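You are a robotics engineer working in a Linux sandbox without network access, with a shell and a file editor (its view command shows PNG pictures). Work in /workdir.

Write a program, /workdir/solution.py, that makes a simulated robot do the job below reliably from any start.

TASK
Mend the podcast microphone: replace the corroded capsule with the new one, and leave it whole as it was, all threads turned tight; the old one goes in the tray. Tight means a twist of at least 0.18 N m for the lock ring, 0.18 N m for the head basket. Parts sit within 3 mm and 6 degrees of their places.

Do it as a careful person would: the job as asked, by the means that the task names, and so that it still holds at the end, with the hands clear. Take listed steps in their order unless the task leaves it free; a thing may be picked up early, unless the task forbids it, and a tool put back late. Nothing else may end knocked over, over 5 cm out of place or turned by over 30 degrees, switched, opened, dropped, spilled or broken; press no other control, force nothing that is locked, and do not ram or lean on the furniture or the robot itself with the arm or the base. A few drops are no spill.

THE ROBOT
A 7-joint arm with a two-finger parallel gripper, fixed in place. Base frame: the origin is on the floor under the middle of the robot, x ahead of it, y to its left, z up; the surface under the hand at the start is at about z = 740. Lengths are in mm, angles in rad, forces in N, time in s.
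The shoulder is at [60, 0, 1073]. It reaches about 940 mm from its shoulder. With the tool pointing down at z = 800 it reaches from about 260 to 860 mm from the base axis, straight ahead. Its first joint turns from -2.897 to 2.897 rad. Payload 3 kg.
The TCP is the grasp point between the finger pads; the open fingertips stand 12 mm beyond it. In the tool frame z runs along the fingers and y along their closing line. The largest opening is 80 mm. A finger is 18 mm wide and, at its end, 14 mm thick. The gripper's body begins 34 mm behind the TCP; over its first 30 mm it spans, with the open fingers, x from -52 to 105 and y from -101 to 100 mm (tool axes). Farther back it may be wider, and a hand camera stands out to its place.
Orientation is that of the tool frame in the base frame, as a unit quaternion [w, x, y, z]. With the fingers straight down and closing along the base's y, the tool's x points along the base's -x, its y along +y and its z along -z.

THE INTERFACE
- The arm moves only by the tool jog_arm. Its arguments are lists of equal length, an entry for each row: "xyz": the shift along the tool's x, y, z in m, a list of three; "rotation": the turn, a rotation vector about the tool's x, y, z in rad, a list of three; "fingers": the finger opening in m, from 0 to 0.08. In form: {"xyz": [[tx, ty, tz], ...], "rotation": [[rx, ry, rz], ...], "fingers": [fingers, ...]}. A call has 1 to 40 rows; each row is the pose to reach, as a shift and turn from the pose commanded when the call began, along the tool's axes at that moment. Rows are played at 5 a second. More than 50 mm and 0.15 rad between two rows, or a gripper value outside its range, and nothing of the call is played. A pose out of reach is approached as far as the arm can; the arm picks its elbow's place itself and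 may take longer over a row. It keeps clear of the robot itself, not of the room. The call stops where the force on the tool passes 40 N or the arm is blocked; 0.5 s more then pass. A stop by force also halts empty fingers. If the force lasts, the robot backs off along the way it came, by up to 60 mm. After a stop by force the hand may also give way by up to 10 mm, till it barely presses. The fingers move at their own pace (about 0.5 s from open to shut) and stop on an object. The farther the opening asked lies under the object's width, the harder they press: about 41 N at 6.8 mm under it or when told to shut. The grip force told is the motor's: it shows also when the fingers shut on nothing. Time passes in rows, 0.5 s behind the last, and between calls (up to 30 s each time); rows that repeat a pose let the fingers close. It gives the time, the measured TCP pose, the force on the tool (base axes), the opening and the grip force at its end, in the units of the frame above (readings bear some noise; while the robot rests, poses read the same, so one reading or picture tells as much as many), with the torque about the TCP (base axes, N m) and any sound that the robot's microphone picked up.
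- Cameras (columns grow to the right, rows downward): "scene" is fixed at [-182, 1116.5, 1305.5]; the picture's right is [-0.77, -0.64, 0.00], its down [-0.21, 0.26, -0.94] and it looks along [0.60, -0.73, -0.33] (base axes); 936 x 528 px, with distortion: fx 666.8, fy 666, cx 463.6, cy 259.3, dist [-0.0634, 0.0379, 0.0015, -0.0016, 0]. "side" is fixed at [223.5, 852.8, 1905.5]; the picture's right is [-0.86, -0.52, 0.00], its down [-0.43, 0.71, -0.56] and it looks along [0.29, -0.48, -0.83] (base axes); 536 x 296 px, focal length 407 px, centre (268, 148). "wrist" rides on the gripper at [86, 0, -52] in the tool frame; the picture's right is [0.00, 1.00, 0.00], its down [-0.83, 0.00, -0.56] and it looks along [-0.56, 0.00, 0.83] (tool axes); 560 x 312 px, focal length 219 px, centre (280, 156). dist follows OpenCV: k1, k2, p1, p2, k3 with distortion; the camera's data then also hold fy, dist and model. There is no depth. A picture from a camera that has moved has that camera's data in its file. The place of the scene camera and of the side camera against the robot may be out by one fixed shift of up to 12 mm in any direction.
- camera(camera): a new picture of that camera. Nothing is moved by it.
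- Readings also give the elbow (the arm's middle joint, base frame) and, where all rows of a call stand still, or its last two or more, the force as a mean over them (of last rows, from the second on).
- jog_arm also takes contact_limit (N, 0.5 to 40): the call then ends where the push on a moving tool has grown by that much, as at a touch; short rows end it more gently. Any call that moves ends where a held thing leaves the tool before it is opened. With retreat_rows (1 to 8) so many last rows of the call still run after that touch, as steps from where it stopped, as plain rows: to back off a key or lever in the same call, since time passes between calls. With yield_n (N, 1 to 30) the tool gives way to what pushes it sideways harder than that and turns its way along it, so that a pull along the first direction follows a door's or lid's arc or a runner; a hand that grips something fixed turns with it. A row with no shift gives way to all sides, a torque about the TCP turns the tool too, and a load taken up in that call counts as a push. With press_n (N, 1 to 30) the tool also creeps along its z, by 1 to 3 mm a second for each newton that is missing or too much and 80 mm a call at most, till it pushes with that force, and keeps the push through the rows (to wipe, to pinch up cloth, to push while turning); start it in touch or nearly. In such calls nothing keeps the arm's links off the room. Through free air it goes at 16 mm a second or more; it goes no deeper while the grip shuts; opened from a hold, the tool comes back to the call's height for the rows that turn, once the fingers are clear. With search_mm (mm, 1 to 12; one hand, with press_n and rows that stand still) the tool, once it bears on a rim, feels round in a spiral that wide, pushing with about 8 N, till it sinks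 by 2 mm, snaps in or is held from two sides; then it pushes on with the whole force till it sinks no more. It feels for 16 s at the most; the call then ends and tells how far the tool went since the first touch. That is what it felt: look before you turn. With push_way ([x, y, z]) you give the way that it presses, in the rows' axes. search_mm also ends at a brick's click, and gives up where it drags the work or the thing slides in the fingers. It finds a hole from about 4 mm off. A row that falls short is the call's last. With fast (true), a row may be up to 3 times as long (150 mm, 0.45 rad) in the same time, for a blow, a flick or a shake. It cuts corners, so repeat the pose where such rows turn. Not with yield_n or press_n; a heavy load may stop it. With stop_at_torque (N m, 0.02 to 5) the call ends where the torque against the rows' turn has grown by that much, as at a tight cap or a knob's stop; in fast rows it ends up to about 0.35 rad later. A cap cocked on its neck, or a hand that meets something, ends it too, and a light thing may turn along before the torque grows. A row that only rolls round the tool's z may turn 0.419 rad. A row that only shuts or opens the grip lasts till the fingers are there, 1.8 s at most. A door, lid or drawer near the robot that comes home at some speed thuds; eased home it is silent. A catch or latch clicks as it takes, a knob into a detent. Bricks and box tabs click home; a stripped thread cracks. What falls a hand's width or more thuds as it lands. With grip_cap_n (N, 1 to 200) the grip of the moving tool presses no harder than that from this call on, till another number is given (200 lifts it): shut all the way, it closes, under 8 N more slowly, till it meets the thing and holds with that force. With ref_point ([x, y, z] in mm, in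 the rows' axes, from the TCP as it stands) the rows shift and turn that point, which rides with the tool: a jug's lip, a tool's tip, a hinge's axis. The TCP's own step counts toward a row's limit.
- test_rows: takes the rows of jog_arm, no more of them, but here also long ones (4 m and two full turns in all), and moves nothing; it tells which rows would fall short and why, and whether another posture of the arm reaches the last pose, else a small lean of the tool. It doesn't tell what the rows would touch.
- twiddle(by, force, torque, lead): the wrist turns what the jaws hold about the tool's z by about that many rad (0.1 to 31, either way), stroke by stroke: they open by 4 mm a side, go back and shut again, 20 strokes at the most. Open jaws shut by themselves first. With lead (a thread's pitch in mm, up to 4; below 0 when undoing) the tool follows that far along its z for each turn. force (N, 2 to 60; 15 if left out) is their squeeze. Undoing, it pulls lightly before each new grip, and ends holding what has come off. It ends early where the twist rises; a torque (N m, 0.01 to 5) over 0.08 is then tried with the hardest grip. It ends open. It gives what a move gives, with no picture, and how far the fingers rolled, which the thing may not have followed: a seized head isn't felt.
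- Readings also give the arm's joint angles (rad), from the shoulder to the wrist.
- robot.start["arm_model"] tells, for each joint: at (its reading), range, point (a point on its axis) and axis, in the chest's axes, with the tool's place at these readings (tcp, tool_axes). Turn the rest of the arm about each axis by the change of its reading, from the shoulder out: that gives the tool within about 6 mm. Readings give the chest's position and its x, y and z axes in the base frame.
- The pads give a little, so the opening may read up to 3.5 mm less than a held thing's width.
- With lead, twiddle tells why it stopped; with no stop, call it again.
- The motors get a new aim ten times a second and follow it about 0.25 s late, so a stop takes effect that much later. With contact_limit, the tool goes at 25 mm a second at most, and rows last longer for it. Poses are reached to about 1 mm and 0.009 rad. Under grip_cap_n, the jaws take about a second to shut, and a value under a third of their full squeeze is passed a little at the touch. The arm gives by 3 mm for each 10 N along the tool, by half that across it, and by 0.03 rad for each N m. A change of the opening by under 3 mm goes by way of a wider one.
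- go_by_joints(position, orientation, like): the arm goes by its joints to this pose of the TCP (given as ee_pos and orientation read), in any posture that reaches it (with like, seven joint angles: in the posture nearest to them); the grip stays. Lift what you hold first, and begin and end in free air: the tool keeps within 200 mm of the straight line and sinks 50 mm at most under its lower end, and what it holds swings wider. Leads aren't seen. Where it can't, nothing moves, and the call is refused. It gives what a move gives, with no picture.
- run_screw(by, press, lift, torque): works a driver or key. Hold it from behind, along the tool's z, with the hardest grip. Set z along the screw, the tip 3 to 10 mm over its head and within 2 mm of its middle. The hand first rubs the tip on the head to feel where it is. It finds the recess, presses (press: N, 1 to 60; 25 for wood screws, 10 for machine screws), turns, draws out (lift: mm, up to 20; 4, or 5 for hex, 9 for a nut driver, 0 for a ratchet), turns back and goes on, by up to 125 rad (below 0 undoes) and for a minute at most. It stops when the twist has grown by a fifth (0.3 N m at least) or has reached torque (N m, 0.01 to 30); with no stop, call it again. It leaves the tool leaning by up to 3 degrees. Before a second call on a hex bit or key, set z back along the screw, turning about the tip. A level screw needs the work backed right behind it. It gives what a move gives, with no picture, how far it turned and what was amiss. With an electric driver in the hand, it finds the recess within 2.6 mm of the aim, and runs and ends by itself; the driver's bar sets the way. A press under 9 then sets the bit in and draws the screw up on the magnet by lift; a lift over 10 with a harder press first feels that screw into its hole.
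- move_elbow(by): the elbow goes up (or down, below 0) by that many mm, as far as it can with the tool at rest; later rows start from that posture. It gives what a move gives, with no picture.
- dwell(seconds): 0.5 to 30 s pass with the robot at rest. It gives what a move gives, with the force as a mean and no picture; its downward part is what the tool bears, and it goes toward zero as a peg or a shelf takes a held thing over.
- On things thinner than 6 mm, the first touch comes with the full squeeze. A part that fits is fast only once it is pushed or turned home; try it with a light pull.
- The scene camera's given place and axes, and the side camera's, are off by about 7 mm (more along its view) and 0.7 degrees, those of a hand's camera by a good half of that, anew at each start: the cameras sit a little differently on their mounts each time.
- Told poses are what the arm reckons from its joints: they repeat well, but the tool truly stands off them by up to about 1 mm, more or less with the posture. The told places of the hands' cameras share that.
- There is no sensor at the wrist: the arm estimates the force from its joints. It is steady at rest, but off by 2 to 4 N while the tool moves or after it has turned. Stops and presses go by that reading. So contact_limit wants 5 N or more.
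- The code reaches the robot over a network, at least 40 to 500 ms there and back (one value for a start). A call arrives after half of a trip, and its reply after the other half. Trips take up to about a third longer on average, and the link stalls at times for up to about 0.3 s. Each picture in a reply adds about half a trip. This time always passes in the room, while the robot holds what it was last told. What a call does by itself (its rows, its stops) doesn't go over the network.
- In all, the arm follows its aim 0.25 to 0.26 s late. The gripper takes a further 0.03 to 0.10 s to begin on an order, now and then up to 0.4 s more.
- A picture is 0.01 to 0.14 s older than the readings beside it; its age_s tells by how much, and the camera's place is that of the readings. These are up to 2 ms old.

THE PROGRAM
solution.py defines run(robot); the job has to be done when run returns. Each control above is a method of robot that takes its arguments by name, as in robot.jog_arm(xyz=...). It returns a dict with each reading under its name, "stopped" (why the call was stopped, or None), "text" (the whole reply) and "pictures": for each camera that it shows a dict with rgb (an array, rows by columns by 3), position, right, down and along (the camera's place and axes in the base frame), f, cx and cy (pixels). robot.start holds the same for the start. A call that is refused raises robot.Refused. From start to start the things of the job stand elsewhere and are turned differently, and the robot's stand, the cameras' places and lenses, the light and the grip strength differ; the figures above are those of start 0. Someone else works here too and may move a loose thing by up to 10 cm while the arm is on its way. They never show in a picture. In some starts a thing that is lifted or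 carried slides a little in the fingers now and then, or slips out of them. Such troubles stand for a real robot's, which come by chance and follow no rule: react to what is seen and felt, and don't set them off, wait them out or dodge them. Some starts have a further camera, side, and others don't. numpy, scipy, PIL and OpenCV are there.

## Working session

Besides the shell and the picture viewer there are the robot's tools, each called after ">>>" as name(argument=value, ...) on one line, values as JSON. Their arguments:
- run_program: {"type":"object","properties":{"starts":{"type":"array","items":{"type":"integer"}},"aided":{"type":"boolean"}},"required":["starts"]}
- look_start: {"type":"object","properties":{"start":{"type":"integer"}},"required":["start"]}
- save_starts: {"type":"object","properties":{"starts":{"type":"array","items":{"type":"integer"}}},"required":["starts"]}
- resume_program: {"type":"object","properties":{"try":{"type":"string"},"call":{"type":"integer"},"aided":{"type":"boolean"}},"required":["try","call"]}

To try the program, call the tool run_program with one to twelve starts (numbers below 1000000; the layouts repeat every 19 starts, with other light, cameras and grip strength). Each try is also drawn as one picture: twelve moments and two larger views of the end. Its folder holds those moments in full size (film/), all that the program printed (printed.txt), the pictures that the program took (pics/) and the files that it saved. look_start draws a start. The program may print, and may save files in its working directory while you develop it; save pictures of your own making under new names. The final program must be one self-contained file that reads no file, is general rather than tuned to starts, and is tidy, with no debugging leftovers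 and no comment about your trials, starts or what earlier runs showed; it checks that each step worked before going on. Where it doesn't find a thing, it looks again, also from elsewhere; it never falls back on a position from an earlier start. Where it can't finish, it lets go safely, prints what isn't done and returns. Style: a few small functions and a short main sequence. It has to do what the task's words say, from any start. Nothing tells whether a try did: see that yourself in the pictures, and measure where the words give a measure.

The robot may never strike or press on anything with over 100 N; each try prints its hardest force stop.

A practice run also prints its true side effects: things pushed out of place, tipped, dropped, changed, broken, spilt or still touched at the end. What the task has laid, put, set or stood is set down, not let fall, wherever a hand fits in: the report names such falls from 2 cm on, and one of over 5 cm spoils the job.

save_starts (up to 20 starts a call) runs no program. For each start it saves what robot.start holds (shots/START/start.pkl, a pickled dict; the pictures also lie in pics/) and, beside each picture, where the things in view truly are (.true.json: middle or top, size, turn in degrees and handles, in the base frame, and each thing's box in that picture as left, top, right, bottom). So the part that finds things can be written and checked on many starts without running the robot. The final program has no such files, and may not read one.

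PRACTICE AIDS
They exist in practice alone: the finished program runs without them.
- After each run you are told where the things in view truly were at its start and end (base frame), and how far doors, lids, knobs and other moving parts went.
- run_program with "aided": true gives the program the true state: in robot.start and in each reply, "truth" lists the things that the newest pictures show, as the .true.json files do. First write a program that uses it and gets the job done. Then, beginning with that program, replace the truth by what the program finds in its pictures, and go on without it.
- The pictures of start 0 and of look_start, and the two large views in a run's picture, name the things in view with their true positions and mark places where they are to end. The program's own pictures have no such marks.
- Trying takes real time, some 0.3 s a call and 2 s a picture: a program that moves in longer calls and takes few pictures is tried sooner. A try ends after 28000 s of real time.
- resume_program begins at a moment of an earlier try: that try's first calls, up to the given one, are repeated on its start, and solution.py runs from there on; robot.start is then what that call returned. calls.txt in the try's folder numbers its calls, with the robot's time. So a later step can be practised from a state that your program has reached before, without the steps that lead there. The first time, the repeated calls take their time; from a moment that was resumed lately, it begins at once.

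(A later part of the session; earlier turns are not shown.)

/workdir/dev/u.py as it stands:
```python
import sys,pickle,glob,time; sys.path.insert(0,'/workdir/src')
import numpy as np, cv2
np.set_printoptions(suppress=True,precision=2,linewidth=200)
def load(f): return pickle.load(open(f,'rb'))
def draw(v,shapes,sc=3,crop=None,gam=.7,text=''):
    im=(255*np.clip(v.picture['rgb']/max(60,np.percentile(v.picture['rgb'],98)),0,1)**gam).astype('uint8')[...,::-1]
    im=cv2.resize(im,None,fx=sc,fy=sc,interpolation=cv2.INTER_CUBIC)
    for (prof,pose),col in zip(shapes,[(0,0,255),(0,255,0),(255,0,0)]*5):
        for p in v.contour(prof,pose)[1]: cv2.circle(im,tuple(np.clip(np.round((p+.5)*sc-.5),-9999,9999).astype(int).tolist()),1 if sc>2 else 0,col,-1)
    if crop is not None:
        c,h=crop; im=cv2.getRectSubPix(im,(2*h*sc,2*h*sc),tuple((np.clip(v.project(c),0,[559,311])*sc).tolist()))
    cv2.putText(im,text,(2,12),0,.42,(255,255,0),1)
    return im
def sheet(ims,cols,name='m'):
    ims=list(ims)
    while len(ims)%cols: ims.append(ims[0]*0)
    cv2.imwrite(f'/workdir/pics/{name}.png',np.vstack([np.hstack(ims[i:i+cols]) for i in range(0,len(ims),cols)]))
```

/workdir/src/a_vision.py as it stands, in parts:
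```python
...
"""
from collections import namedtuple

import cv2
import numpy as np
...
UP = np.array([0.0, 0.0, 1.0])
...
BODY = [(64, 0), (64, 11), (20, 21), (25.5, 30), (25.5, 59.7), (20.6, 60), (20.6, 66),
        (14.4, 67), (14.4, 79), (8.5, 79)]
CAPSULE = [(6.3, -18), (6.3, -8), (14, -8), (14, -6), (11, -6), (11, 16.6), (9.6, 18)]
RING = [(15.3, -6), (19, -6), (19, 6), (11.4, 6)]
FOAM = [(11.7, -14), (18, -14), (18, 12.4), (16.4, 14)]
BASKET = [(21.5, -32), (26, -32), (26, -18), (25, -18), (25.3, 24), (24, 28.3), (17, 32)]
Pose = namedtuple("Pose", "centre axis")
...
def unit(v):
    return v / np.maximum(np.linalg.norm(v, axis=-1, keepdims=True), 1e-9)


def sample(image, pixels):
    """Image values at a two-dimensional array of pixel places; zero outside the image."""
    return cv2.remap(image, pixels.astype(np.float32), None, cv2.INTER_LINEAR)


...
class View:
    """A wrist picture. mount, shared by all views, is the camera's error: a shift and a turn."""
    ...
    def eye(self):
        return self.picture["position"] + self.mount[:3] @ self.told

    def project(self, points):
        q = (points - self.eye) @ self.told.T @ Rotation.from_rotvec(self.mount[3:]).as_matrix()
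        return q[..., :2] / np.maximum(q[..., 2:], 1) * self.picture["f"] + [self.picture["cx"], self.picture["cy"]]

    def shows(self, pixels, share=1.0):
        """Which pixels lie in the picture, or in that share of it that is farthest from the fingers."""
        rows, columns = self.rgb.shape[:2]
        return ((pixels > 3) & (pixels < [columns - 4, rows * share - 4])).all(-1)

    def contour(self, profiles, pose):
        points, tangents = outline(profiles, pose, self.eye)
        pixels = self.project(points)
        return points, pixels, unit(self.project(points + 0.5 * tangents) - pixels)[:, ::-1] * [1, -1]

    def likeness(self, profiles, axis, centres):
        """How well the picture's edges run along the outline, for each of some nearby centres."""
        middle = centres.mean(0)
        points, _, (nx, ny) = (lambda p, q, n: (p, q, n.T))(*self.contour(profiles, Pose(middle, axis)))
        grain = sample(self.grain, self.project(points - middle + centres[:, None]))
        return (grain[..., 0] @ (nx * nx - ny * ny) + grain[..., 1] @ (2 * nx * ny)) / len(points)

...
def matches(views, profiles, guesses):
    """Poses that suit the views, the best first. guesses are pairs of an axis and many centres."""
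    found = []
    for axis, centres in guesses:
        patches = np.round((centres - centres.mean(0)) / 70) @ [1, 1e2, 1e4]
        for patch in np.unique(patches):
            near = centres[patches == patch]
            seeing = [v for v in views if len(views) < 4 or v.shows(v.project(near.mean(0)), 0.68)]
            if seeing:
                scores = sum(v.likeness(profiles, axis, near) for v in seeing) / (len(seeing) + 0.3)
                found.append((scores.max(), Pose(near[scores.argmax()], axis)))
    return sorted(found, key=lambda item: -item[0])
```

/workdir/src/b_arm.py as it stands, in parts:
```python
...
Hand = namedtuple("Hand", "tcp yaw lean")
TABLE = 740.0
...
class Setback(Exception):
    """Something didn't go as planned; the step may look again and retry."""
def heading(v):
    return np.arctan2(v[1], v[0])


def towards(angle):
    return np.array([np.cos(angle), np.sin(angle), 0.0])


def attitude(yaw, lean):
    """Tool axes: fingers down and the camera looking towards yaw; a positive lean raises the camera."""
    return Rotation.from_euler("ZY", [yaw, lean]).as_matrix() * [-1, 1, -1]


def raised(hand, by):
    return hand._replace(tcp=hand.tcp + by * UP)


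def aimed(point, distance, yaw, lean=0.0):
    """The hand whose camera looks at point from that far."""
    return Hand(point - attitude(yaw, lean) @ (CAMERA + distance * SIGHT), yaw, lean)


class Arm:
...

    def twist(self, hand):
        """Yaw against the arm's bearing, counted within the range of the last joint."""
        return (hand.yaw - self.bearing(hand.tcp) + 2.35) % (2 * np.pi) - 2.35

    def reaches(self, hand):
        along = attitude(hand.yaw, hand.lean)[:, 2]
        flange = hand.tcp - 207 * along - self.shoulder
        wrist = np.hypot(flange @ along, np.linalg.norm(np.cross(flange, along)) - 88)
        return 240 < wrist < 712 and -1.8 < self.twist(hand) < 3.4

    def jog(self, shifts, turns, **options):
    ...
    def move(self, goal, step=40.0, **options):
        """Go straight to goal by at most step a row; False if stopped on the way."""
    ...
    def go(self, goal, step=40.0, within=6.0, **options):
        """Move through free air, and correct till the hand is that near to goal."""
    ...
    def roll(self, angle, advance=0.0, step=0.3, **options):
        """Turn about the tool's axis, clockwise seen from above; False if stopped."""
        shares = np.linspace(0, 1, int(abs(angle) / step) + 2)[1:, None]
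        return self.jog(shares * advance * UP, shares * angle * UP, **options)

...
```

```bash
cd /workdir/src; python3 - <<'E'
s=open('a_vision.py').read()
s=s.replace('''    def shows(self, pixels, share=1.0):
        """Which pixels lie in the picture, or in that share of it that is farthest from the fingers."""
        rows, columns = self.rgb.shape[:2]
        return ((pixels > 3) & (pixels < [columns - 4, rows * share - 4])).all(-1)
''','''    def shows(self, pixels):
        """Which pixels lie in the picture and clear of the open fingers."""
        across, down = np.moveaxis(pixels / self.rgb.shape[1::-1] - 0.5, -1, 0)
        fingers = (down > 0.2) & (abs(across) > 0.13) & (abs(across) < 0.12 + 0.55 * down)
        return (abs(across) < 0.49) & (abs(down) < 0.485) & ~fingers
''')
s=s.replace("v.shows(v.project(near.mean(0)), 0.68)","v.shows(v.project(near.mean(0)))").replace("if len(views) < 4 or v.shows","if v.shows")
s=s.replace('''        points, _, (nx, ny) = (lambda p, q, n: (p, q, n.T))(*self.contour(profiles, Pose(middle, axis)))
''','''        points, _, normals = self.contour(profiles, Pose(middle, axis))
        nx, ny = normals.T
''')
open('a_vision.py','w').write(s)
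s=open('b_arm.py').read()
s=s.replace('''        return 240 < wrist < 712 and -1.8 < self.twist(hand) < 3.4
''','''        twist = self.twist(hand)
        return 240 < wrist < 712 and -1.8 < twist - min(hand.lean, 0) * np.sin(twist) < 3.4

    def strain(self, hand):
        """Leaning sideways comes easiest, and pointing outwards near the base hardest."""
        outwards = attitude(hand.yaw, hand.lean)[:, 2] @ towards(self.bearing(hand.tcp))
        return 0.3 * abs(outwards) + 4 * max(0, outwards - max(0, self.radius(hand.tcp) / 450 - 1))
''')
open('b_arm.py','w').write(s)
E
cat > c_chart.py <<'E'


# ---------------------------------------------------------------- the bench from above

CELL = 2.5


def distance_to(mask):
    return CELL * cv2.distanceTransform(np.uint8(~mask), cv2.DIST_L2, 5)


def without_specks(mask, size):
    return cv2.morphologyEx(np.uint8(mask), cv2.MORPH_OPEN, np.ones((size, size)))


def largest_patch(mask):
    """The rectangle round the largest piece of a mask, as a mask."""
    contours = cv2.findContours(without_specks(mask, 3), cv2.RETR_EXTERNAL, cv2.CHAIN_APPROX_SIMPLE)[0]
    filled = np.zeros(mask.shape, np.uint8)
    if contours:
        corners = cv2.boxPoints(cv2.minAreaRect(max(contours, key=cv2.contourArea)))
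        cv2.fillConvexPoly(filled, np.int32(np.round(corners)), 1)
    return filled > 0


class Chart:
    """Where the board and the tray lie, and where board and table are bare."""

    def __init__(self, views, foot):
        steps = np.arange(-640, 640, CELL)
        self.points = foot + np.dstack(np.meshgrid(steps, steps, [0.0]))
        pixels = [np.float32(view.project(self.points)) for view in views]
        seen = np.array([v.shows(p) for v, p in zip(views, pixels)])
        tints = np.array([sample(v.tint, p) for v, p in zip(views, pixels)])
        smooth = seen & [sample(v.grain, p)[..., 2] < 0.5 for v, p in zip(views, pixels)]

        def like(region):
            usual = np.median(tints[smooth & region], axis=0)
            votes = smooth & (abs(tints - usual) < [0.1, 0.13, 0.9]).all(-1)
            return cv2.medianBlur(np.uint8(2 * votes.sum(0) > seen.sum(0)), 3) > 0, usual

        board, self.board_tint = like(abs(self.away(foot) - 85) < 10)
        self.beyond = distance_to(largest_patch(board))
        table, _ = like((self.beyond > 15) & (self.beyond < 60))
        self.bare = np.where(self.beyond > 0, without_specks(table, 13) > 0, board)
        self.floor = np.where(self.beyond > 10, TABLE, foot[2])
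        self.tray = None
        for view in views:
            self.spot_tray(view)

    def away(self, point):
        return np.linalg.norm((self.points - point)[..., :2], axis=-1)

    def cells(self, points):
        index = np.clip(np.round((points - self.points[0, 0]) / CELL).astype(int), 0, len(self.points) - 1)
        return index[..., 1], index[..., 0]

    def spot_tray(self, view):
        """Note where the red tray is, if the view shows all of it."""
        tint = sample(view.tint, view.project(self.points + 18 * UP)) - self.board_tint
        tray = largest_patch((tint[..., 0] > 0.45) & (tint[..., 1] < 0.15) & (self.beyond < 120))
        whole = 0.85 < tray.sum() * CELL ** 2 / TRAY_AREA < 1.3
        if whole:
            self.tray = tray
        return whole
TRAY_AREA = 110 * 90
E
cat > d_job.py <<'E'


# ---------------------------------------------------------------- finding things

LEAD = 1 / (2 * np.pi)                    # a thread's advance for each rad
THREAD = 3.0                              # its length
TIGHT = 0.4                               # N m: what is asked, and the torque reading's error on top
UNDO_FROM, DO_UP_FROM = -1.7, 3.3         # the ends of a stroke of the wrist
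HOVER = 45.0
TWISTS = np.linspace(UNDO_FROM, DO_UP_FROM, 26)
HAND = np.array([(x, y, -34) for x in (-28, 0, 28) for y in range(-100, 101, 20)]
                + [(x, y, z) for y in (-24, 0, 24) for x, z in
                   ((55, -45), (70, -42), (86, -40), (105, -58), (-52, -44), (-55, -100), (-60, -160), (-70, -220))])


class Part:
    """seat: height of its middle on the microphone; hold: how far above its middle it is gripped;
    tint: its log red/green and green/blue against the board's."""

    def __init__(self, name, profile, tint, seat, hold, squeeze, threaded=False):
        self.name, self.profile, self.tint = name, np.array(profile, float), tint
        self.seat, self.hold, self.squeeze, self.threaded = seat, hold, squeeze, threaded
        self.width = 2 * np.interp(hold, self.profile[:, 1], self.profile[:, 0])
        self.bulk = np.linalg.norm(self.profile, axis=1).max()
        self.lying = min(np.arange(1.4, 1.8, 0.01), key=lambda t: self.depth([np.sin(t), 0, np.cos(t)]))
        self.pose, self.tight = None, False

    def depth(self, axis):
        """How far it reaches below its middle."""
        return (self.profile @ [np.hypot(*axis[:2]), -axis[2]]).max()

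    def resting_axes(self):
        return [UP, -UP] + [np.sin(self.lying) * towards(a) + np.cos(self.lying) * UP
                            for a in np.linspace(0, 2 * np.pi, 20, endpoint=False)]


def slant(axis):
    """The lean of the hand that stands upright a part with this axis in the tool frame."""
    return np.arctan2(axis[0], -axis[2])


def grid(centre, across, along, span, step=1.5):
    a, b = np.mgrid[-span:span + step:step, -span:span + step:step].reshape(2, -1, 1)
    return centre + a * across + b * along


class Bench:
    """Keeps track of where everything is, and takes the hand about without touching it."""

    def __init__(self, robot, parts):
        self.robot, self.arm, self.parts = robot, Arm(robot), parts
        self.mount = np.zeros(6)
        self.foot = self.chart = None
        self.held = self.in_hand = None

    def look(self):
        return View(self.robot.camera(camera="wrist")["pictures"]["wrist"], self.mount)

    def gap(self, part):
        """How far a part is above its seat; infinite if it isn't on the microphone."""
        if part.pose is None or np.linalg.norm((part.pose.centre - self.foot)[:2]) > 8 or part.pose.axis[2] < 0.9:
            return np.inf
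        return part.pose.centre[2] - self.foot[2] - part.seat

    def stack(self):
        """Profiles of the body and of all that is on it."""
        return [np.array(BODY, float)] + [p.profile + [0, p.seat + self.gap(p)]
                                          for p in self.parts if self.gap(p) < np.inf]

    def top(self):
        return self.foot[2] + max(profile[-1, 1] for profile in self.stack())

    def move_microphone(self, foot):
        for part in self.parts:
            if self.gap(part) < np.inf:
                part.pose = Pose(part.pose.centre + foot - self.foot, part.pose.axis)
        self.foot = foot

    def heights(self, wanted):
        """How high things reach all over the chart, leaving out the part that is wanted."""
        chart, bare = self.chart, self.chart.bare
        if wanted:
            bare = bare | (chart.away(wanted.pose.centre) < wanted.bulk + 12)
        heights = chart.floor + np.clip(2 * distance_to(bare) - 16, 0, np.where(chart.beyond > 10, 260, 23))
        things = [(self.foot, 64, self.foot[2] + 18), (self.foot, 26, self.top())]
        things += [(p.pose.centre, p.bulk, p.pose.centre[2] + p.depth(-p.pose.axis))
                   for p in self.parts if p.pose and p is not wanted and self.gap(p) == np.inf]
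        for centre, radius, top in things:
            heights = np.maximum(heights, top * (chart.away(centre) < radius + 10))
        return heights

    def choose(self, options, wanted=None):
        """Of (cost, hand) pairs, the hand that the arm reaches best and that keeps clearest."""
        heights, points = self.heights(wanted), HAND
        if wanted and self.gap(wanted) == np.inf:
            tips = [(x, side * (wanted.width / 2 + y), 12) for x in (-9, 9) for y in (8, 22) for side in (-1, 1)]
            points = np.vstack([HAND, tips])

        def price(cost, hand):
            body = hand.tcp + points @ attitude(hand.yaw, hand.lean).T
            overlap = np.maximum(heights[self.chart.cells(body)] + 1.5 - body[:, 2], 0)
            return cost + self.arm.strain(hand) + 0.1 * overlap.sum()

        options = [option for option in options if self.arm.reaches(option[1])]
        if not options:
            raise Setback("it is out of the arm's reach")
        return min(options, key=lambda option: price(*option))[1]

    def travel(self, goal):
        """Go to goal over the top of everything. Long turns are made upright, in easy reach."""
        arm, start = self.arm, self.arm.hand
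        step, overhang = (15, self.held.bulk + np.linalg.norm(self.in_hand.centre)) if self.held else (40, 20)
        level = self.top() + 18 + overhang
        turn = abs(arm.twist(goal) - arm.twist(start))
        if np.linalg.norm((goal.tcp - start.tcp)[:2]) > 15 or max(turn, abs(goal.lean - start.lean)) > 0.2:
            if start.tcp[2] < level:
                arm.go(raised(start, level - start.tcp[2]), step)
            if turn > 1.8 and max(abs(start.lean), abs(goal.lean)) > 0.2:
                middle = (start.tcp + goal.tcp) / 2
                for end in start, goal:
                    arm.go(arm.around(arm.bearing(middle), min(arm.radius(middle), 720), level, arm.twist(end)), step)
            if goal.tcp[2] < level:
                arm.go(raised(goal, level - goal.tcp[2]), step)
        arm.go(goal, step)

    def look_from(self, hand):
        self.travel(hand)
        return self.look()

    def find_microphone(self, profiles):
        """Look round the table for the microphone, and return where its foot is."""
        for bearing in (0.5, 0.0, 1.0, -0.5, 1.5, -1.0):
            self.arm.go(raised(self.arm.hand, max(0, TABLE + 210 - self.arm.tcp[2])))
            self.arm.go(self.arm.around(bearing, 430, TABLE + 340))
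            view = self.look()
            centres = grid(self.arm.around(bearing, 600, TABLE + 10).tcp, towards(0), towards(np.pi / 2), 350, 5)
            for _, guess in matches([view], profiles, [(UP, centres)])[:2]:
                pose, support = refine([view], profiles, guess, [10, 10, 10, 0, 0, 0])
                if support > 0.42:
                    return pose.centre
        raise Setback("the microphone is nowhere to be seen")

    def calibrate(self, fitted):
        """Circle the whole microphone to learn its exact place, and how the camera sits on the hand."""
        self.foot = self.find_microphone([np.array(BODY, float)] + [p.profile + [0, p.seat] for p in fitted])
        for part in fitted:
            part.pose = Pose(self.foot + part.seat * UP, UP)
        views = []
        for twist, lean in ((-1.5, 0), (-1.1, -0.6), (0, 0), (1.6, 0.5), (1.9, -0.6), (1.6, 0), (3.1, 0)):
            yaw = self.arm.bearing(self.foot) + twist
            self.arm.go(Hand(self.foot + 172 * UP + 120 * lean * towards(yaw), yaw, lean), within=1.5)
            views.append(self.look())
        pose, support = refine(views, self.stack(), Pose(self.foot, UP), [20] * 3 + [0] * 3 + [5] * 3 + [0.01] * 3,
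                               reaches=(20, 16, 12, 8, 5, 3, 2, 2, 1.5))
        if support < 0.42:
            self.mount *= 0
            raise Setback("the views of the microphone don't agree")
        self.move_microphone(pose.centre)
        return True

    def track_microphone(self, view):
        guesses = [(UP, grid(self.foot, towards(0), towards(np.pi / 2), 9))]
        for _, guess in matches([view], self.stack(), guesses):
            pose, support = refine([view], self.stack(), guess, [3, 3, 0, 0, 0, 0])
            if support > 0.27:
                return self.move_microphone(pose.centre)
        self.move_microphone(np.r_[self.find_microphone(self.stack())[:2], self.foot[2]])
        raise Setback("the microphone wasn't where it had been")

    def survey(self):
        """Chart the bench anew; returns the views."""
        self.arm.fingers(80)
        bearing = self.arm.bearing(self.foot)
        stands = [(turn, 400, 320) for turn in (-0.55, 0, 0.55)] + [(turn, 700, 290) for turn in (0.5, 0.2, -0.1, -0.45)]
        views = [self.look_from(self.arm.around(bearing + turn, radius, TABLE + height))
                 for turn, radius, height in stands]
        self.chart = Chart(views, self.foot)
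        return views

    def recognise(self, part, views, guesses, slacks, least, axes=np.eye(3)):
        """The pose that the part's outline and colour bear out, or None. Of the slacks,
        a later one counts only where it fits clearly better."""
        best = None
        for _, guess in matches(views, [part.profile], guesses)[:5]:
            for rank, slack in enumerate(slacks):
                pose, support = refine(views, [part.profile], guess, slack, axes)
                inner = 0.85 * views[0].contour([part.profile], pose)[0] + 0.15 * pose.centre
                tint = np.median(sample(views[0].tint, views[0].project(inner[None]))[0], axis=0)
                coloured = all(abs((tint - self.chart.board_tint)[:2] - part.tint) < [0.35, 0.6])
                if coloured and support - 0.06 * rank > least:
                    best, least = pose, support - 0.06 * rank
        return best

    def on_the_axis(self, part):
        return [(UP, self.foot + (part.seat + np.arange(0, 45.0))[:, None] * UP)]

    def at_rest(self, part, cells):
        """Guesses for all the ways in which a part may stand or lie in some cells of the chart."""
        chart = self.chart
        for other in self.parts:
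            if other.pose and other is not part:
                cells = cells & (chart.away(other.pose.centre) > other.width / 2 + 6)
        floor = chart.floor + np.interp(chart.away(self.foot), (20, 64, 65), (21, 11, 0))
        if chart.tray is not None:
            floor = floor + 4 * chart.tray
        spots = np.c_[chart.points[cells][:, :2], floor[cells]]
        return [(axis, spots + part.depth(axis) * UP) for axis in part.resting_axes() if len(spots)]

    def inspect(self, part, point):
        """Look for a part near a point, closely and from two sides."""
        views = [self.look_from(self.choose(
            (height / 200 - lean, aimed(point, height / np.cos(0.6 - lean), self.arm.bearing(point) + twist, lean))
            for lean in (0, -0.15, -0.3, -0.45) for height in (200, 250, 330))) for twist in (-0.8, 0.8)]
        guesses = self.at_rest(part, self.chart.away(point) < 30)
        if np.linalg.norm((point - self.foot)[:2]) < 30:
            guesses += self.on_the_axis(part)
        part.pose = self.recognise(part, views, guesses, ([3, 3, 0, 0, 0, 0.3], [3, 3, 5, 0.2, 0.2, 0.3]), 0.4)

    def search(self, part):
        """Look for a part all over the bench, then closely at the likeliest places."""
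        views, visited = self.survey(), []
        chart = self.chart
        cells = (~chart.bare & ((chart.beyond == 0) | (distance_to(chart.bare) < 35))
                 & (chart.beyond < 250) & (self.arm.radius(chart.points) < 930))
        for _, guess in matches(views, [part.profile], self.at_rest(part, cells) + self.on_the_axis(part)):
            if len(visited) < 5 and all(np.linalg.norm(guess.centre - point) > 25 for point in visited):
                visited.append(guess.centre)
                self.inspect(part, guess.centre)
                if part.pose:
                    return True
        raise Setback(f"the {part.name} is nowhere to be seen")

    def confirm(self, part):
        """Measure a part from close above; False if it isn't there."""
        view = self.look()
        self.chart.spot_tray(view)
        if self.gap(part) < np.inf:
            self.track_microphone(view)
            guesses, slacks = self.on_the_axis(part), ([0.1, 0.1, 3, 0, 0, 0], [2, 2, 3, 0.1, 0.1, 0])
        else:
            guesses = [(part.pose.axis, grid(part.pose.centre, towards(0), towards(np.pi / 2), 18))]
            slacks = ([3, 3, 0, 0, 0, 0.2],)
        pose = self.recognise(part, [view], guesses, slacks, 0.33)
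        part.pose = pose or part.pose
        return pose is not None

    def check_hold(self, view):
        """Measure how the held part sits between the pads, since it may slide there."""
        tcp, axes = self.arm.tcp, self.arm.axes
        centres = grid(tcp + axes @ self.in_hand.centre, axes[:, 0], axes[:, 2], 15)
        guesses = [(axes @ self.in_hand.axis, centres)]
        pose = self.recognise(self.held, [view], guesses, ([3, 0.5, 3, 0, 0, 0], [3, 0.5, 3, 0, 0.4, 0]), 0.27, axes)
        if pose:
            self.in_hand = Pose((pose.centre - tcp) @ axes, pose.axis @ axes)


# ---------------------------------------------------------------- handling things

class Fitter(Bench):
    def grip_for(self, part, yaw, lean):
        """The hand with its pads on the part and its fingertips just off the ground."""
        centre, axis = part.pose
        tcp = centre + axis * part.hold * np.sign(axis[2] + 0.5) - 3 * attitude(yaw, lean)[:, 2]
        tcp[2] = max(tcp[2], centre[2] - part.depth(axis) + 1.5 + 12 * np.cos(lean) + 9 * abs(np.sin(lean)))
        return Hand(tcp, yaw, lean)

    def grips(self, part, twist):
        """Ways to grip a part, with costs. Those from which it can't be fitted serve to lay it better."""
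        centre, axis = part.pose
        yaws = self.arm.bearing(centre) + TWISTS if abs(axis[2]) > 0.98 else heading(axis) + np.array([0, np.pi])
        for yaw in yaws:
            for lean in np.arange(-12, 21) * 0.05:
                hand, needed = self.grip_for(part, yaw, lean), slant(axis @ attitude(yaw, lean))
                laid = needed - np.sign(needed) * part.lying
                cost = abs(needed) if -0.5 < needed < 1.25 else 3 + max(abs(lean - 0.17), abs(laid - 0.17))
                yield 2 * cost + 0.03 * abs(self.arm.twist(hand) - twist), hand

    def approach(self, part, twist=0.0):
        """Hover over a part, finding it again if it has moved; returns the hand that would grip it."""
        for _ in range(3):
            if not part.pose:
                self.search(part)
            hand = self.choose(self.grips(part, twist if self.gap(part) < np.inf else 0), part)
            self.travel(raised(hand, HOVER))
            self.arm.fingers(80)
            if self.confirm(part):
                return self.grip_for(part, hand.yaw, hand.lean)
            self.inspect(part, part.pose.centre)
        raise Setback(f"the {part.name} can't be made out")

    def close_on(self, part):
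        if not -5 < self.arm.fingers(0, part.squeeze) - part.width < 4:
            self.let_go(part)
            raise Setback(f"the fingers missed the {part.name}")

    def take_hold(self, part, hand):
        self.arm.fingers(part.width + 16)
        self.arm.go(raised(hand, HOVER - 8), within=2)
        self.arm.go(hand, 5, within=0.4, contact_limit=10)
        self.close_on(part)

    def let_go(self, part):
        self.held = None
        self.arm.fingers(part.width + 14, part.squeeze)
        self.arm.go(raised(self.arm.hand, HOVER), 10)

    def grip_anew(self, part, twist):
        """Let go of a part on its thread, swing the wrist back and grip again."""
        arm, height = self.arm, self.arm.tcp[2]
        arm.fingers(part.width + 14, part.squeeze)
        arm.roll(arm.twist(arm.hand) - twist, step=0.4)
        arm.go(Hand(np.r_[self.foot[:2], height], arm.bearing(self.foot) + twist, 0), within=0.4)
        self.close_on(part)

    def unscrew(self, part):
        """Turn stroke by stroke till a light pull lifts the part off."""
        stroke = DO_UP_FROM - UNDO_FROM
        for _ in range(7):
            if self.arm.twist(self.arm.hand) > UNDO_FROM + 0.1:
                self.grip_anew(part, UNDO_FROM)
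            self.arm.roll(-stroke, -stroke * LEAD - 0.7, stop_at_torque=0.8)
            if self.arm.move(raised(self.arm.hand, 7), 0.6, contact_limit=7):
                return
        self.let_go(part)
        raise Setback(f"the {part.name} doesn't come off")

    def screw_down(self, part):
        """Turn, slowly towards the thread's end, till the part resists twice running."""
        arm, free = self.arm, (min(self.gap(part), THREAD) - 0.5) / LEAD
        for _ in range(12):
            if arm.twist(arm.hand) < UNDO_FROM + 0.5:
                self.grip_anew(part, DO_UP_FROM)
            room = arm.twist(arm.hand) - UNDO_FROM
            angle, step = (min(room, free), 0.3) if free > 1 else (min(room, 2.3), 0.06)
            if free > 1:
                arm.move(raised(arm.hand, -4), 0.6, contact_limit=5)
            free -= angle
            if not (arm.roll(angle, angle * LEAD, step, stop_at_torque=TIGHT)
                    or arm.roll(0.2, 0, 0.02, stop_at_torque=TIGHT)):
                return True
        return False

    def pick(self, part, hand):
        self.take_hold(part, hand)
        tcp, axes = self.arm.tcp, self.arm.axes
        self.in_hand = Pose((part.pose.centre - tcp) @ axes * [1, 0, 1], unit(part.pose.axis @ axes * [1, 0, 1]))
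        if part.threaded and self.gap(part) < THREAD + 2:
            self.unscrew(part)
        self.held, part.pose = part, None
        self.arm.go(raised(self.arm.hand, 30), 5, contact_limit=12)

    def holding_at(self, centre, yaw, tilt):
        """The hand that has the held part's middle at centre, tilted by that much."""
        lean = slant(self.in_hand.axis) - tilt
        return Hand(centre - attitude(yaw, lean) @ self.in_hand.centre, yaw, lean)

    def offer(self, centre, above, tilt=0.0, twist=0.0):
        """Carry the held part to above a place, and take a look there."""
        bearing = self.arm.bearing(centre)
        hand = self.choose((0.03 * abs(t - twist), self.holding_at(centre, bearing + t, tilt)) for t in TWISTS)
        view = self.look_from(raised(hand, above))
        self.check_hold(view)
        return view

    def lower(self, centre, above, tilt=0.0):
        """Ease the held part down till it bears; returns how far above centre that is."""
        hand = self.holding_at(centre, self.arm.hand.yaw, tilt)
        self.arm.go(raised(hand, above), 5, within=0.3, contact_limit=8)
        self.arm.move(raised(hand, -5), 1.2, contact_limit=5)
        return self.arm.tcp[2] - hand.tcp[2]

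    def set_down(self, in_tray=False):
        """Stand the held part in the tray or on a free spot; lay it if the grip doesn't allow that."""
        part, chart = self.held, self.chart
        needed = slant(self.in_hand.axis)
        tilt = 0 if -0.5 < needed < 0.95 else np.sign(needed) * part.lying
        depth = part.depth([np.sin(tilt), 0, np.cos(tilt)]) * UP
        if in_tray:
            for above in (230, 60, 25):
                if not chart.spot_tray(self.offer(self.tray_floor() + depth, above, tilt)):
                    raise Setback("the tray isn't where it had been")
            spot = self.tray_floor()
        else:
            spot = self.free_spot(part)
            self.offer(spot + depth, 25, tilt)
        if self.lower(spot + depth, 6, tilt) > 4 and self.lower(spot + depth, 5, tilt) > 10:
            raise Setback(f"something is in the way of the {part.name}")
        part.pose = Pose(spot + depth, self.arm.axes @ self.in_hand.axis if tilt else UP)
        self.let_go(part)

    def tray_floor(self):
        return self.chart.points[self.chart.tray].mean(0) + 4 * UP

    def free_spot(self, part):
        """A bare place on the board in easy reach, near the microphone but with room for the hand."""
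        chart = self.chart
        room = np.minimum(distance_to(~chart.bare | (chart.beyond > 0)), chart.away(self.foot) - 90)
        for other in self.parts:
            if other.pose:
                room = np.minimum(room, chart.away(other.pose.centre) - other.bulk - 10)
        merit = (np.minimum(room, 55) - 0.05 * chart.away(self.foot)
                 - np.maximum(self.arm.radius(chart.points) - 750, 0))
        return chart.points.reshape(-1, 3)[merit.argmax()]

    def insert(self):
        """Put the held part on the microphone, trying a little to the side where it catches."""
        part = self.held
        above = self.top() - self.foot[2] - part.seat + part.depth(UP) + 2
        for attempt in range(7):
            self.track_microphone(self.offer(self.foot + part.seat * UP, above + 12))
            aside = 0.6 * np.sqrt(attempt) * towards(2.4 * attempt)
            gap = self.lower(self.foot + part.seat * UP + aside, above)
            if gap < 2 + THREAD * part.threaded:
                break
        part.pose = Pose(self.foot + (part.seat + gap) * UP, UP)
        self.let_go(part)


# ---------------------------------------------------------------- the job
# Each step looks at how things stand. It returns True if its goal is met, and else does what comes next.

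def take_off(fitter, part):
    hand = fitter.approach(part, UNDO_FROM * part.threaded)
    if fitter.gap(part) == np.inf:
        return True
    fitter.pick(part, hand)
    fitter.set_down()


def scrap(fitter, part):
    hand = fitter.approach(part)
    if distance_to(~fitter.chart.tray)[fitter.chart.cells(part.pose.centre)] > 12:
        return True
    fitter.pick(part, hand)
    fitter.set_down(in_tray=True)


def fit(fitter, part):
    hand = fitter.approach(part, DO_UP_FROM * part.threaded)
    gap = fitter.gap(part)
    if gap < 1.8 and part.tight == part.threaded:
        return True
    if part.threaded and gap < THREAD + 5:
        fitter.take_hold(part, hand)
        part.tight = fitter.screw_down(part)
        part.pose = Pose(fitter.foot + part.seat * UP, UP)
        fitter.let_go(part)
        return
    fitter.pick(part, hand)
    if -0.5 < slant(fitter.in_hand.axis) < 1.3:
        fitter.insert()
    else:
        fitter.set_down()


def carry_out(fitter, step, subject):
    for _ in range(10):
        try:
            if fitter.held and fitter.arm.state["gripper_width"] > fitter.held.width - 8:
                fitter.set_down()
            fitter.held = None
            if step(fitter, subject):
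                return True
        except (Setback, fitter.robot.Refused) as trouble:
            print("setback:", trouble)
            fitter.arm.rest()
    return False


def run(robot):
    old = Part("corroded capsule", CAPSULE, (0.7, 0.4), seat=87, hold=7, squeeze=30)
    new = Part("new capsule", CAPSULE, (0.0, 0.05), seat=87, hold=7, squeeze=30)
    ring = Part("lock ring", RING, (0.2, 0.9), seat=79, hold=4.5, squeeze=200, threaded=True)
    foam = Part("foam insert", FOAM, (0.15, 1.25), seat=99, hold=11, squeeze=12)
    basket = Part("head basket", BASKET, (-0.05, -0.15), seat=92, hold=11, squeeze=32, threaded=True)
    fitter = Fitter(robot, [old, new, ring, foam, basket])
    steps = [("find the microphone", Bench.calibrate, [old, ring, foam, basket]),
             ("find the new capsule", Bench.search, new),
             *((f"take off the {part.name}", take_off, part) for part in (basket, foam, ring)),
             ("put the corroded capsule in the tray", scrap, old),
             *((f"fit the {part.name}", fit, part) for part in (new, ring, foam, basket))]
    while steps and carry_out(fitter, *steps[0][1:]):
        steps.pop(0)
    fitter.arm.move(raised(fitter.arm.hand, 80))
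    print("not done: " + ", ".join(name for name, _, _ in steps) if steps else "the microphone is mended")
E
python3 - <<'E'
s=open('b_arm.py').read()
s=s.replace('''    def twist(self, hand):''','''    def around(self, bearing, radius, height, twist=0.0):
        """An upright hand at that bearing and radius from the shoulder."""
        return Hand(np.r_[self.shoulder[:2], height] + radius * towards(bearing), bearing + twist, 0.0)

    def twist(self, hand):''')
s+='''
    def rest(self):
        self.state = self.robot.dwell(seconds=1)
'''
open('b_arm.py','w').write(s)
E
cat > ../dev/hooks.py <<'E'


# ======== development hooks ========
import sys, pickle, time, traceback
np.set_printoptions(suppress=True, precision=2, linewidth=200)
_T={}; _n=[0]; _F=[None]
def _note(r):
    t=r.get('truth',[])
    if isinstance(t,dict): t=t.get('things',t)
    for x in t:
        k=x['name']; o=_T.get(k)
        if o and 'centre' in x and k in ('podcast microphone','red scrap tray','yellow t-shirt','microphone leaflet') and (np.abs(np.subtract(x['centre'],o['centre'])).max()>1.5 or abs(x.get('yaw',0)-o.get('yaw',0))>2): print('   !!MOVED',k,o['centre'],x['centre'],o.get('yaw'),x.get('yaw'))
        _T[k]=x
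def _tr(n):
    t=_T.get(n); return (t['centre'],t.get('tilt')) if t else None
def _fmt(a):
    if isinstance(a,Part): return a.name
    if isinstance(a,Hand): return 'H(%s tw%.2f l%.2f)'%(a.tcp.round(1),_F[0].arm.twist(a),a.lean)
    if isinstance(a,Pose): return 'P(%s %s)'%(a.centre.round(1),a.axis)
    if isinstance(a,(float,np.floating)): return '%.2f'%a
    if isinstance(a,np.ndarray): return str(a.round(1))
    if isinstance(a,(int,bool,np.bool_,str,type(None))): return str(a)
    return '.'
def _wrap(cls,name):
    f=getattr(cls,name)
    def g(s,*a,**k):
        print('%6.1f %s'%(s.arm.state['time_s'],name),*map(_fmt,a)); r=f(s,*a,**k)
        if name in('lower','screw_down','choose'): print('       ->',_fmt(r),_tr(s.held.name) if s.held and name=='lower' else '')
        if name in('calibrate','track_microphone'): print('       mic',s.foot,'%.2f'%_sup[-1][1],_tr('podcast microphone'),s.mount*[1,1,1,57,57,57] if name=='calibrate' else '')
        if name in('check_hold','pick'): print('       in hand',_fmt(s.in_hand))
        return r
    setattr(cls,name,g)
for n in 'calibrate find_microphone track_microphone survey inspect search confirm check_hold choose'.split(): _wrap(Bench,n)
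for n in 'approach take_hold let_go unscrew screw_down pick offer lower set_down insert'.split(): _wrap(Fitter,n)
_sup=[]; _refine=refine
def refine(*a,**k):
    r=_refine(*a,**k); _sup.append(r); return r
_rec=Bench.recognise
def _recognise(s,part,*a,**k):
    del _sup[:]; r=_rec(s,part,*a,**k)
    print('       REC',sys._getframe(1).f_code.co_name,'p%d'%_n[0],part.name,_fmt(r),'sup',_fmt(next((x[1] for x in _sup if x[0] is r),None)),np.array([x[1] for x in _sup]),'true',_tr(part.name)); return r
Bench.recognise=_recognise
def _look(s):
    r=s.robot.camera(camera='wrist'); _note(r); _n[0]+=1
    r.update(T=dict(_T),last={k:v for k,v in s.arm.state.items() if k not in('pictures','truth','text')},mount=s.mount.copy(),foot=s.foot,held=s.held and s.held.name,in_hand=s.in_hand and tuple(s.in_hand),poses={p.name:p.pose and tuple(p.pose) for p in s.parts})
    f=sys._getframe(1)
    while f.f_code.co_name in('look_from','<listcomp>','g'): f=f.f_back
    pickle.dump(r,open('p%03d_%s.pkl'%(_n[0],f.f_code.co_name),'wb'))
    return View(r['pictures']['wrist'],s.mount)
Bench.look=_look
_init=Bench.__init__
def _i(s,*a): _init(s,*a); _F[0]=s
Bench.__init__=_i
_jog=Arm.jog
def _j(s,sh,tu,**k):
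    try: return _jog(s,sh,tu,**k)
    finally:
        l=s.state; _note(l); who=sys._getframe(1).f_code.co_name
        odd=[x[:90] for x in l['text'].split('\n') if x.startswith(('sound','out of'))]
        if l['stopped'] or odd or who=='roll' or (who=='fingers' and s.opening==0) or l['elbow'][2]<1000:
            print('%6.1f    %s'%(l['time_s'],who),len(sh),_fmt(s.hand),'F',l['contact_force'],'Tz',l['ft_torque'][2],'w',l['gripper_width'],l['finger_force'],(l['stopped'] or '')[11:50],odd or '','ELBOW %s %s'%(l['elbow'],l['joint angles']) if l['elbow'][2]<1000 or odd else '')
Arm.jog=_j
_run=run
def run(robot):
    out=sys.stdout; sys.stdout=open('log.txt','w',buffering=1); _note(robot.start)
    try: _run(robot)
    except Exception: traceback.print_exc(file=sys.stdout)
    sys.stdout=out
    L=open('log.txt').read().split('\n')
    print('; '.join([x[:70] for x in L if x.startswith('setback')][:6]+[L[-2][:150]]))
E
cat > ../build.sh <<'E'
cd /workdir; cat src/a_vision.py src/b_arm.py src/c_chart.py src/d_job.py > src/whole.py; cat src/whole.py "$@" > solution.py; python3 -c "import solution" && wc -l solution.py
E
sh ../build.sh dev/hooks.py
cat > ../dev/t7.py <<'E'
from u import *
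from whole import *
import whole
M=load('mounts.pkl'); ims=[]
class R: start=load('../shots/0/start.pkl')
for d in sorted(glob.glob('../runs/015_*')):
    mount=M[d.split('/')[-1]]; rs=[load(f) for f in sorted(glob.glob(d+'/p*_survey.pkl'))]
    new = Part("new capsule", CAPSULE, (0.0, 0.05), seat=87, hold=7, squeeze=30)
    b=Fitter(R,[new]); b.mount=mount; b.foot=np.r_[rs[0]['T']['head basket']['centre'][:2],754.]
    vs=[View(r['pictures']['wrist'],mount) for r in rs]; t=time.time()
    c=b.chart=Chart(vs,b.foot); tr=np.array(rs[-1]['T']['new capsule']['centre'])
    b.survey=lambda:vs; L=[]
    b.inspect=lambda p,x:L.append((x-tr).round())
    om=matches; S=[]
    whole.matches=lambda *a:(S.append(om(*a)),S[-1])[1]
    try: b.search(new)
    except Setback: pass
    print(d,'%.0fs'%(time.time()-t),b.tray_floor()-rs[-1]['T']['tray']['top'],*L,'true %.2f false %.2f'%(max([0]+[s for s,p in S[0] if np.linalg.norm(p.centre-tr)<25]),max(s for s,p in S[0] if np.linalg.norm(p.centre-tr)>25)))
    it=iter([View(load(f)['pictures']['wrist'],mount) for f in sorted(glob.glob(d+'/p*_look.pkl'))]); b.look_from=lambda h:next(it)
    orf=refine; Q=[]; whole.refine=lambda *a:(Q.append(orf(*a)),Q[-1])[1]
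    Bench.inspect(b,new,tr); print('    ',new.pose and (new.pose.centre-tr,new.pose.axis),np.array([q[1] for q in Q]))
    if new.pose: t=time.time(); h=b.choose(b.grips(new,0),new); print('     grip',h.tcp,b.arm.twist(h),h.lean,time.time()-t)
E
cd ../dev; python3 t7.py
```

```text
899 solution.py
../runs/015_start13 65s [-1.52 -0.98  0.  ] [ 0. -1.  0.] [-134.  142.  -19.] [-20.  92. -19.] [ 86. -16.   0.] [ 438. -411.    4.] true 0.48 false 0.30
     (array([-0.92, -0.35,  0.  ]), array([0., 0., 1.])) [0.66 0.69 0.43 0.43 0.32 0.31 0.4  0.37 0.33 0.34]
     grip [251.08 698.65 782.  ] -0.10000000000000009 0.0 0.5598115921020508
../runs/015_start14 61s [-1.25  1.25  0.  ] [ 2. -0.  0.] [-66. 207. -19.] [ 259. -218.  -19.] [-18. -68.   0.] [-118. -570.  -19.] true 0.41 false 0.24
     (array([ 0.1 , -0.01,  0.  ]), array([0., 0., 1.])) [0.53 0.53 0.22 0.35 0.25 0.3  0.29 0.27 0.23 0.23]
     grip [541.1  562.99 782.  ] -0.10000000000000009 0.0 0.3973381519317627
../runs/015_start16 59s [0. 0. 0.] [-2. -2.  0.] [  70. -112.   14.] [-150.   35.    0.] [ 422. -510.   23.] [ 528. -522.   18.] true 0.35 false 0.26
     (array([-0.65,  0.27,  0.11]), array([-0.71,  0.69, -0.13])) [0.62 0.62 0.62 0.62 0.3  0.33 0.32 0.35 0.23 0.25]
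     grip [334.71 731.81 755.18] 1.1555176094649346 -0.15000000000000002 0.09846711158752441
../runs/015_start17 55s [ 0.   -1.25  0.  ] [0. 0. 0.] [-62.  70. -19.] [ -75. -620.   -1.] [ -75. -702.   -1.] [-60. -84.  -5.] true 0.37 false 0.24
     (array([0.1 , 1.08, 0.  ]), array([0., 0., 1.])) [0.52 0.52 0.3  0.32 0.28 0.3  0.29 0.31 0.33 0.34]
     grip [733.77 576.52 781.2 ] 3.300363739659948 0.75 0.27648282051086426
../runs/015_start21 53s [-1.25 -2.5   0.  ] [-1. -1.  0.] [ -78. -478.   -1.] [ 182. -338.  -14.] [ -51. -476.   -1.] [-68. 134.   0.] true 0.54 false 0.26
     (array([-0.33, -0.76,  0.  ]), array([0., 0., 1.])) [0.63 0.64 0.36 0.37 0.29 0.32 0.25 0.31 0.29 0.3 ]
     grip [735.41 450.09 781.99] -0.10003683524693097 -0.1 0.41753625869750977
../runs/015_start24 57s [-2.5  0.   0. ] [0. 2. 0.] [ 250. -151.  -19.] [  90. -921.  -19.] [-128. -646.  -19.] [-128. -474.  -19.] true 0.47 false 0.24
     (array([-0.48,  0.14,  0.  ]), array([0., 0., 1.])) [0.64 0.64 0.33 0.37 0.27 0.28 0.26 0.31 0.22 0.27]
     grip [549.31 640.92 781.99] -0.10003707795073069 -0.1 0.35610198974609375
../runs/015_start3 54s [-5.  0.  0.] [0. 2. 0.] [-44.  50.  -5.] [ -40. -588.   -1.] [ -40. -503.   -1.] [  48. -666.  -14.] true 0.51 false 0.23
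     (array([-0.73,  1.71,  0.  ]), array([0., 0., 1.])) [0.67 0.7  0.32 0.34 0.33 0.41 0.26 0.31 0.35 0.37]
     grip [679.92 613.9  781.56] 2.899570033413832 0.55 0.3741116523742676
../runs/015_start8 56s [-2.5  0.   0. ] [-2. -0.  0.] [ 263. -178.    0.] [ 363. -578.    0.] [  16. -128.   19.] [  48. -658.   18.] true 0.35 false 0.24
     (array([-0.29,  0.72,  0.11]), array([ 0.01,  0.99, -0.13])) [0.6  0.6  0.25 0.29 0.28 0.29 0.44 0.46 0.32 0.36]
     grip [506.76 724.36 756.22] 0.5427075899639977 -0.45 0.09034943580627441
```

```bash
cd /workdir/src; python3 - <<'E'
def rep(f,a,b):
    s=open(f).read(); assert a in s,a; open(f,'w').write(s.replace(a,b))
rep('a_vision.py','''        points, _, normals = self.contour(profiles, Pose(middle, axis))
        nx, ny = normals.T
''','''        points, _, normals = (values[::2] for values in self.contour(profiles, Pose(middle, axis)))
        nx, ny = normals.T
''')
rep('a_vision.py','''            seeing = [v for v in views if v.shows(v.project(near.mean(0)))]
''','''            seeing = [v for v in views if v.shows(v.project(near.mean(0))) or len(views) == 1]
            seeing = sorted(seeing, key=lambda v: np.linalg.norm(v.eye - near[0]))[:3]
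''')
rep('d_job.py','''                 & (chart.beyond < 250) & (self.arm.radius(chart.points) < 930))
''','''                 & (chart.beyond < 250) & (self.arm.radius(chart.points) < 930))
        cells[::2, ::2] = cells[1::2, 1::2] = False
''')
rep('d_job.py','''        chart, bare = self.chart, self.chart.bare
''','''        chart = self.chart
        bare = chart.bare | (abs(chart.beyond - 9) < 8)
''')
rep('d_job.py','''        heights = chart.floor + np.clip(2 * distance_to(bare) - 16, 0, np.where(chart.beyond > 10, 260, 23))
''','''        inside = np.maximum(distance_to(bare) - CELL, 0)
        heights = chart.floor + np.where(chart.beyond > 0, np.minimum(1.7 * inside, 260), np.minimum(4 * inside, 23))
''')
rep('d_job.py','''        yaws = self.arm.bearing(centre) + TWISTS if abs(axis[2]) > 0.98 else heading(axis) + np.array([0, np.pi])
        for yaw in yaws:
            for lean in np.arange(-12, 21) * 0.05:
                hand, needed = self.grip_for(part, yaw, lean), slant(axis @ attitude(yaw, lean))
                laid = needed - np.sign(needed) * part.lying
                cost = abs(needed) if -0.5 < needed < 1.25 else 3 + max(abs(lean - 0.17), abs(laid - 0.17))
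                yield 2 * cost + 0.03 * abs(self.arm.twist(hand) - twist), hand
''','''        for yaw, lean in product(self.arm.bearing(centre) + TWISTS, np.arange(-12, 21) * 0.05):
            in_hand = axis @ attitude(yaw, lean)
            if abs(in_hand[1]) < 0.35:
                hand, needed = self.grip_for(part, yaw, lean), slant(in_hand)
                laid = needed - np.sign(needed) * part.lying
                cost = abs(needed) if -0.5 < needed < 1.25 else 3 + max(abs(lean - 0.17), abs(laid - 0.17))
                yield 2 * cost + 3 * abs(in_hand[1]) + 0.03 * abs(self.arm.twist(hand) - twist), hand
''')
rep('d_job.py','''            for _, guess in matches([view], profiles, [(UP, centres)])[:2]:''','''            for _, guess in matches([view], profiles, [(UP, centres[view.shows(view.project(centres))])])[:2]:''')
rep('a_vision.py','from collections import namedtuple\n','from collections import namedtuple\nfrom itertools import product\n')
E
sh ../build.sh dev/hooks.py; cd ../dev; sed -i "s#'../runs/015_\*'#'../runs/015_*[678]'#" t7.py; python3 t7.py
```

```text
904 solution.py
../runs/015_start16 25s [0. 0. 0.] [0. 2. 0.] [  70. -112.   14.] [-145.   32.    0.] [ 422. -510.   23.] [-85. -42.   0.] true 0.34 false 0.26
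     (array([-0.65,  0.27,  0.11]), array([-0.71,  0.69, -0.13])) [0.62 0.62 0.62 0.62 0.3  0.33 0.32 0.35 0.23 0.25]
     grip [334.63 731.95 755.2 ] 1.2922169523598885 -0.1 0.17542219161987305
../runs/015_start17 27s [ 0.   -1.25  0.  ] [0. 0. 0.] [ -38. -727.   -5.] [ -50. -620.   -1.] [-60.  70. -19.] [-60. -84.  -5.] true 0.37 false 0.27
     (array([0.1 , 1.08, 0.  ]), array([0., 0., 1.])) [0.52 0.52 0.28 0.3  0.28 0.3  0.29 0.31 0.35 0.37]
     grip [733.49 576.81 781.2 ] 3.099904118187124 0.75 0.33042168617248535
../runs/015_start8 23s [-2.5  0.   0. ] [-2. -0.  0.] [ 360. -578.    0.] [ 260. -178.    0.] [  16. -128.   19.] [  50. -658.   18.] true 0.35 false 0.25
     (array([-0.29,  0.72,  0.11]), array([ 0.01,  0.99, -0.13])) [0.6  0.6  0.25 0.29 0.44 0.46 0.28 0.29 0.29 0.29]
     grip [506.44 724.4  756.22] 0.2962162420736556 -0.45 0.11278891563415527
```

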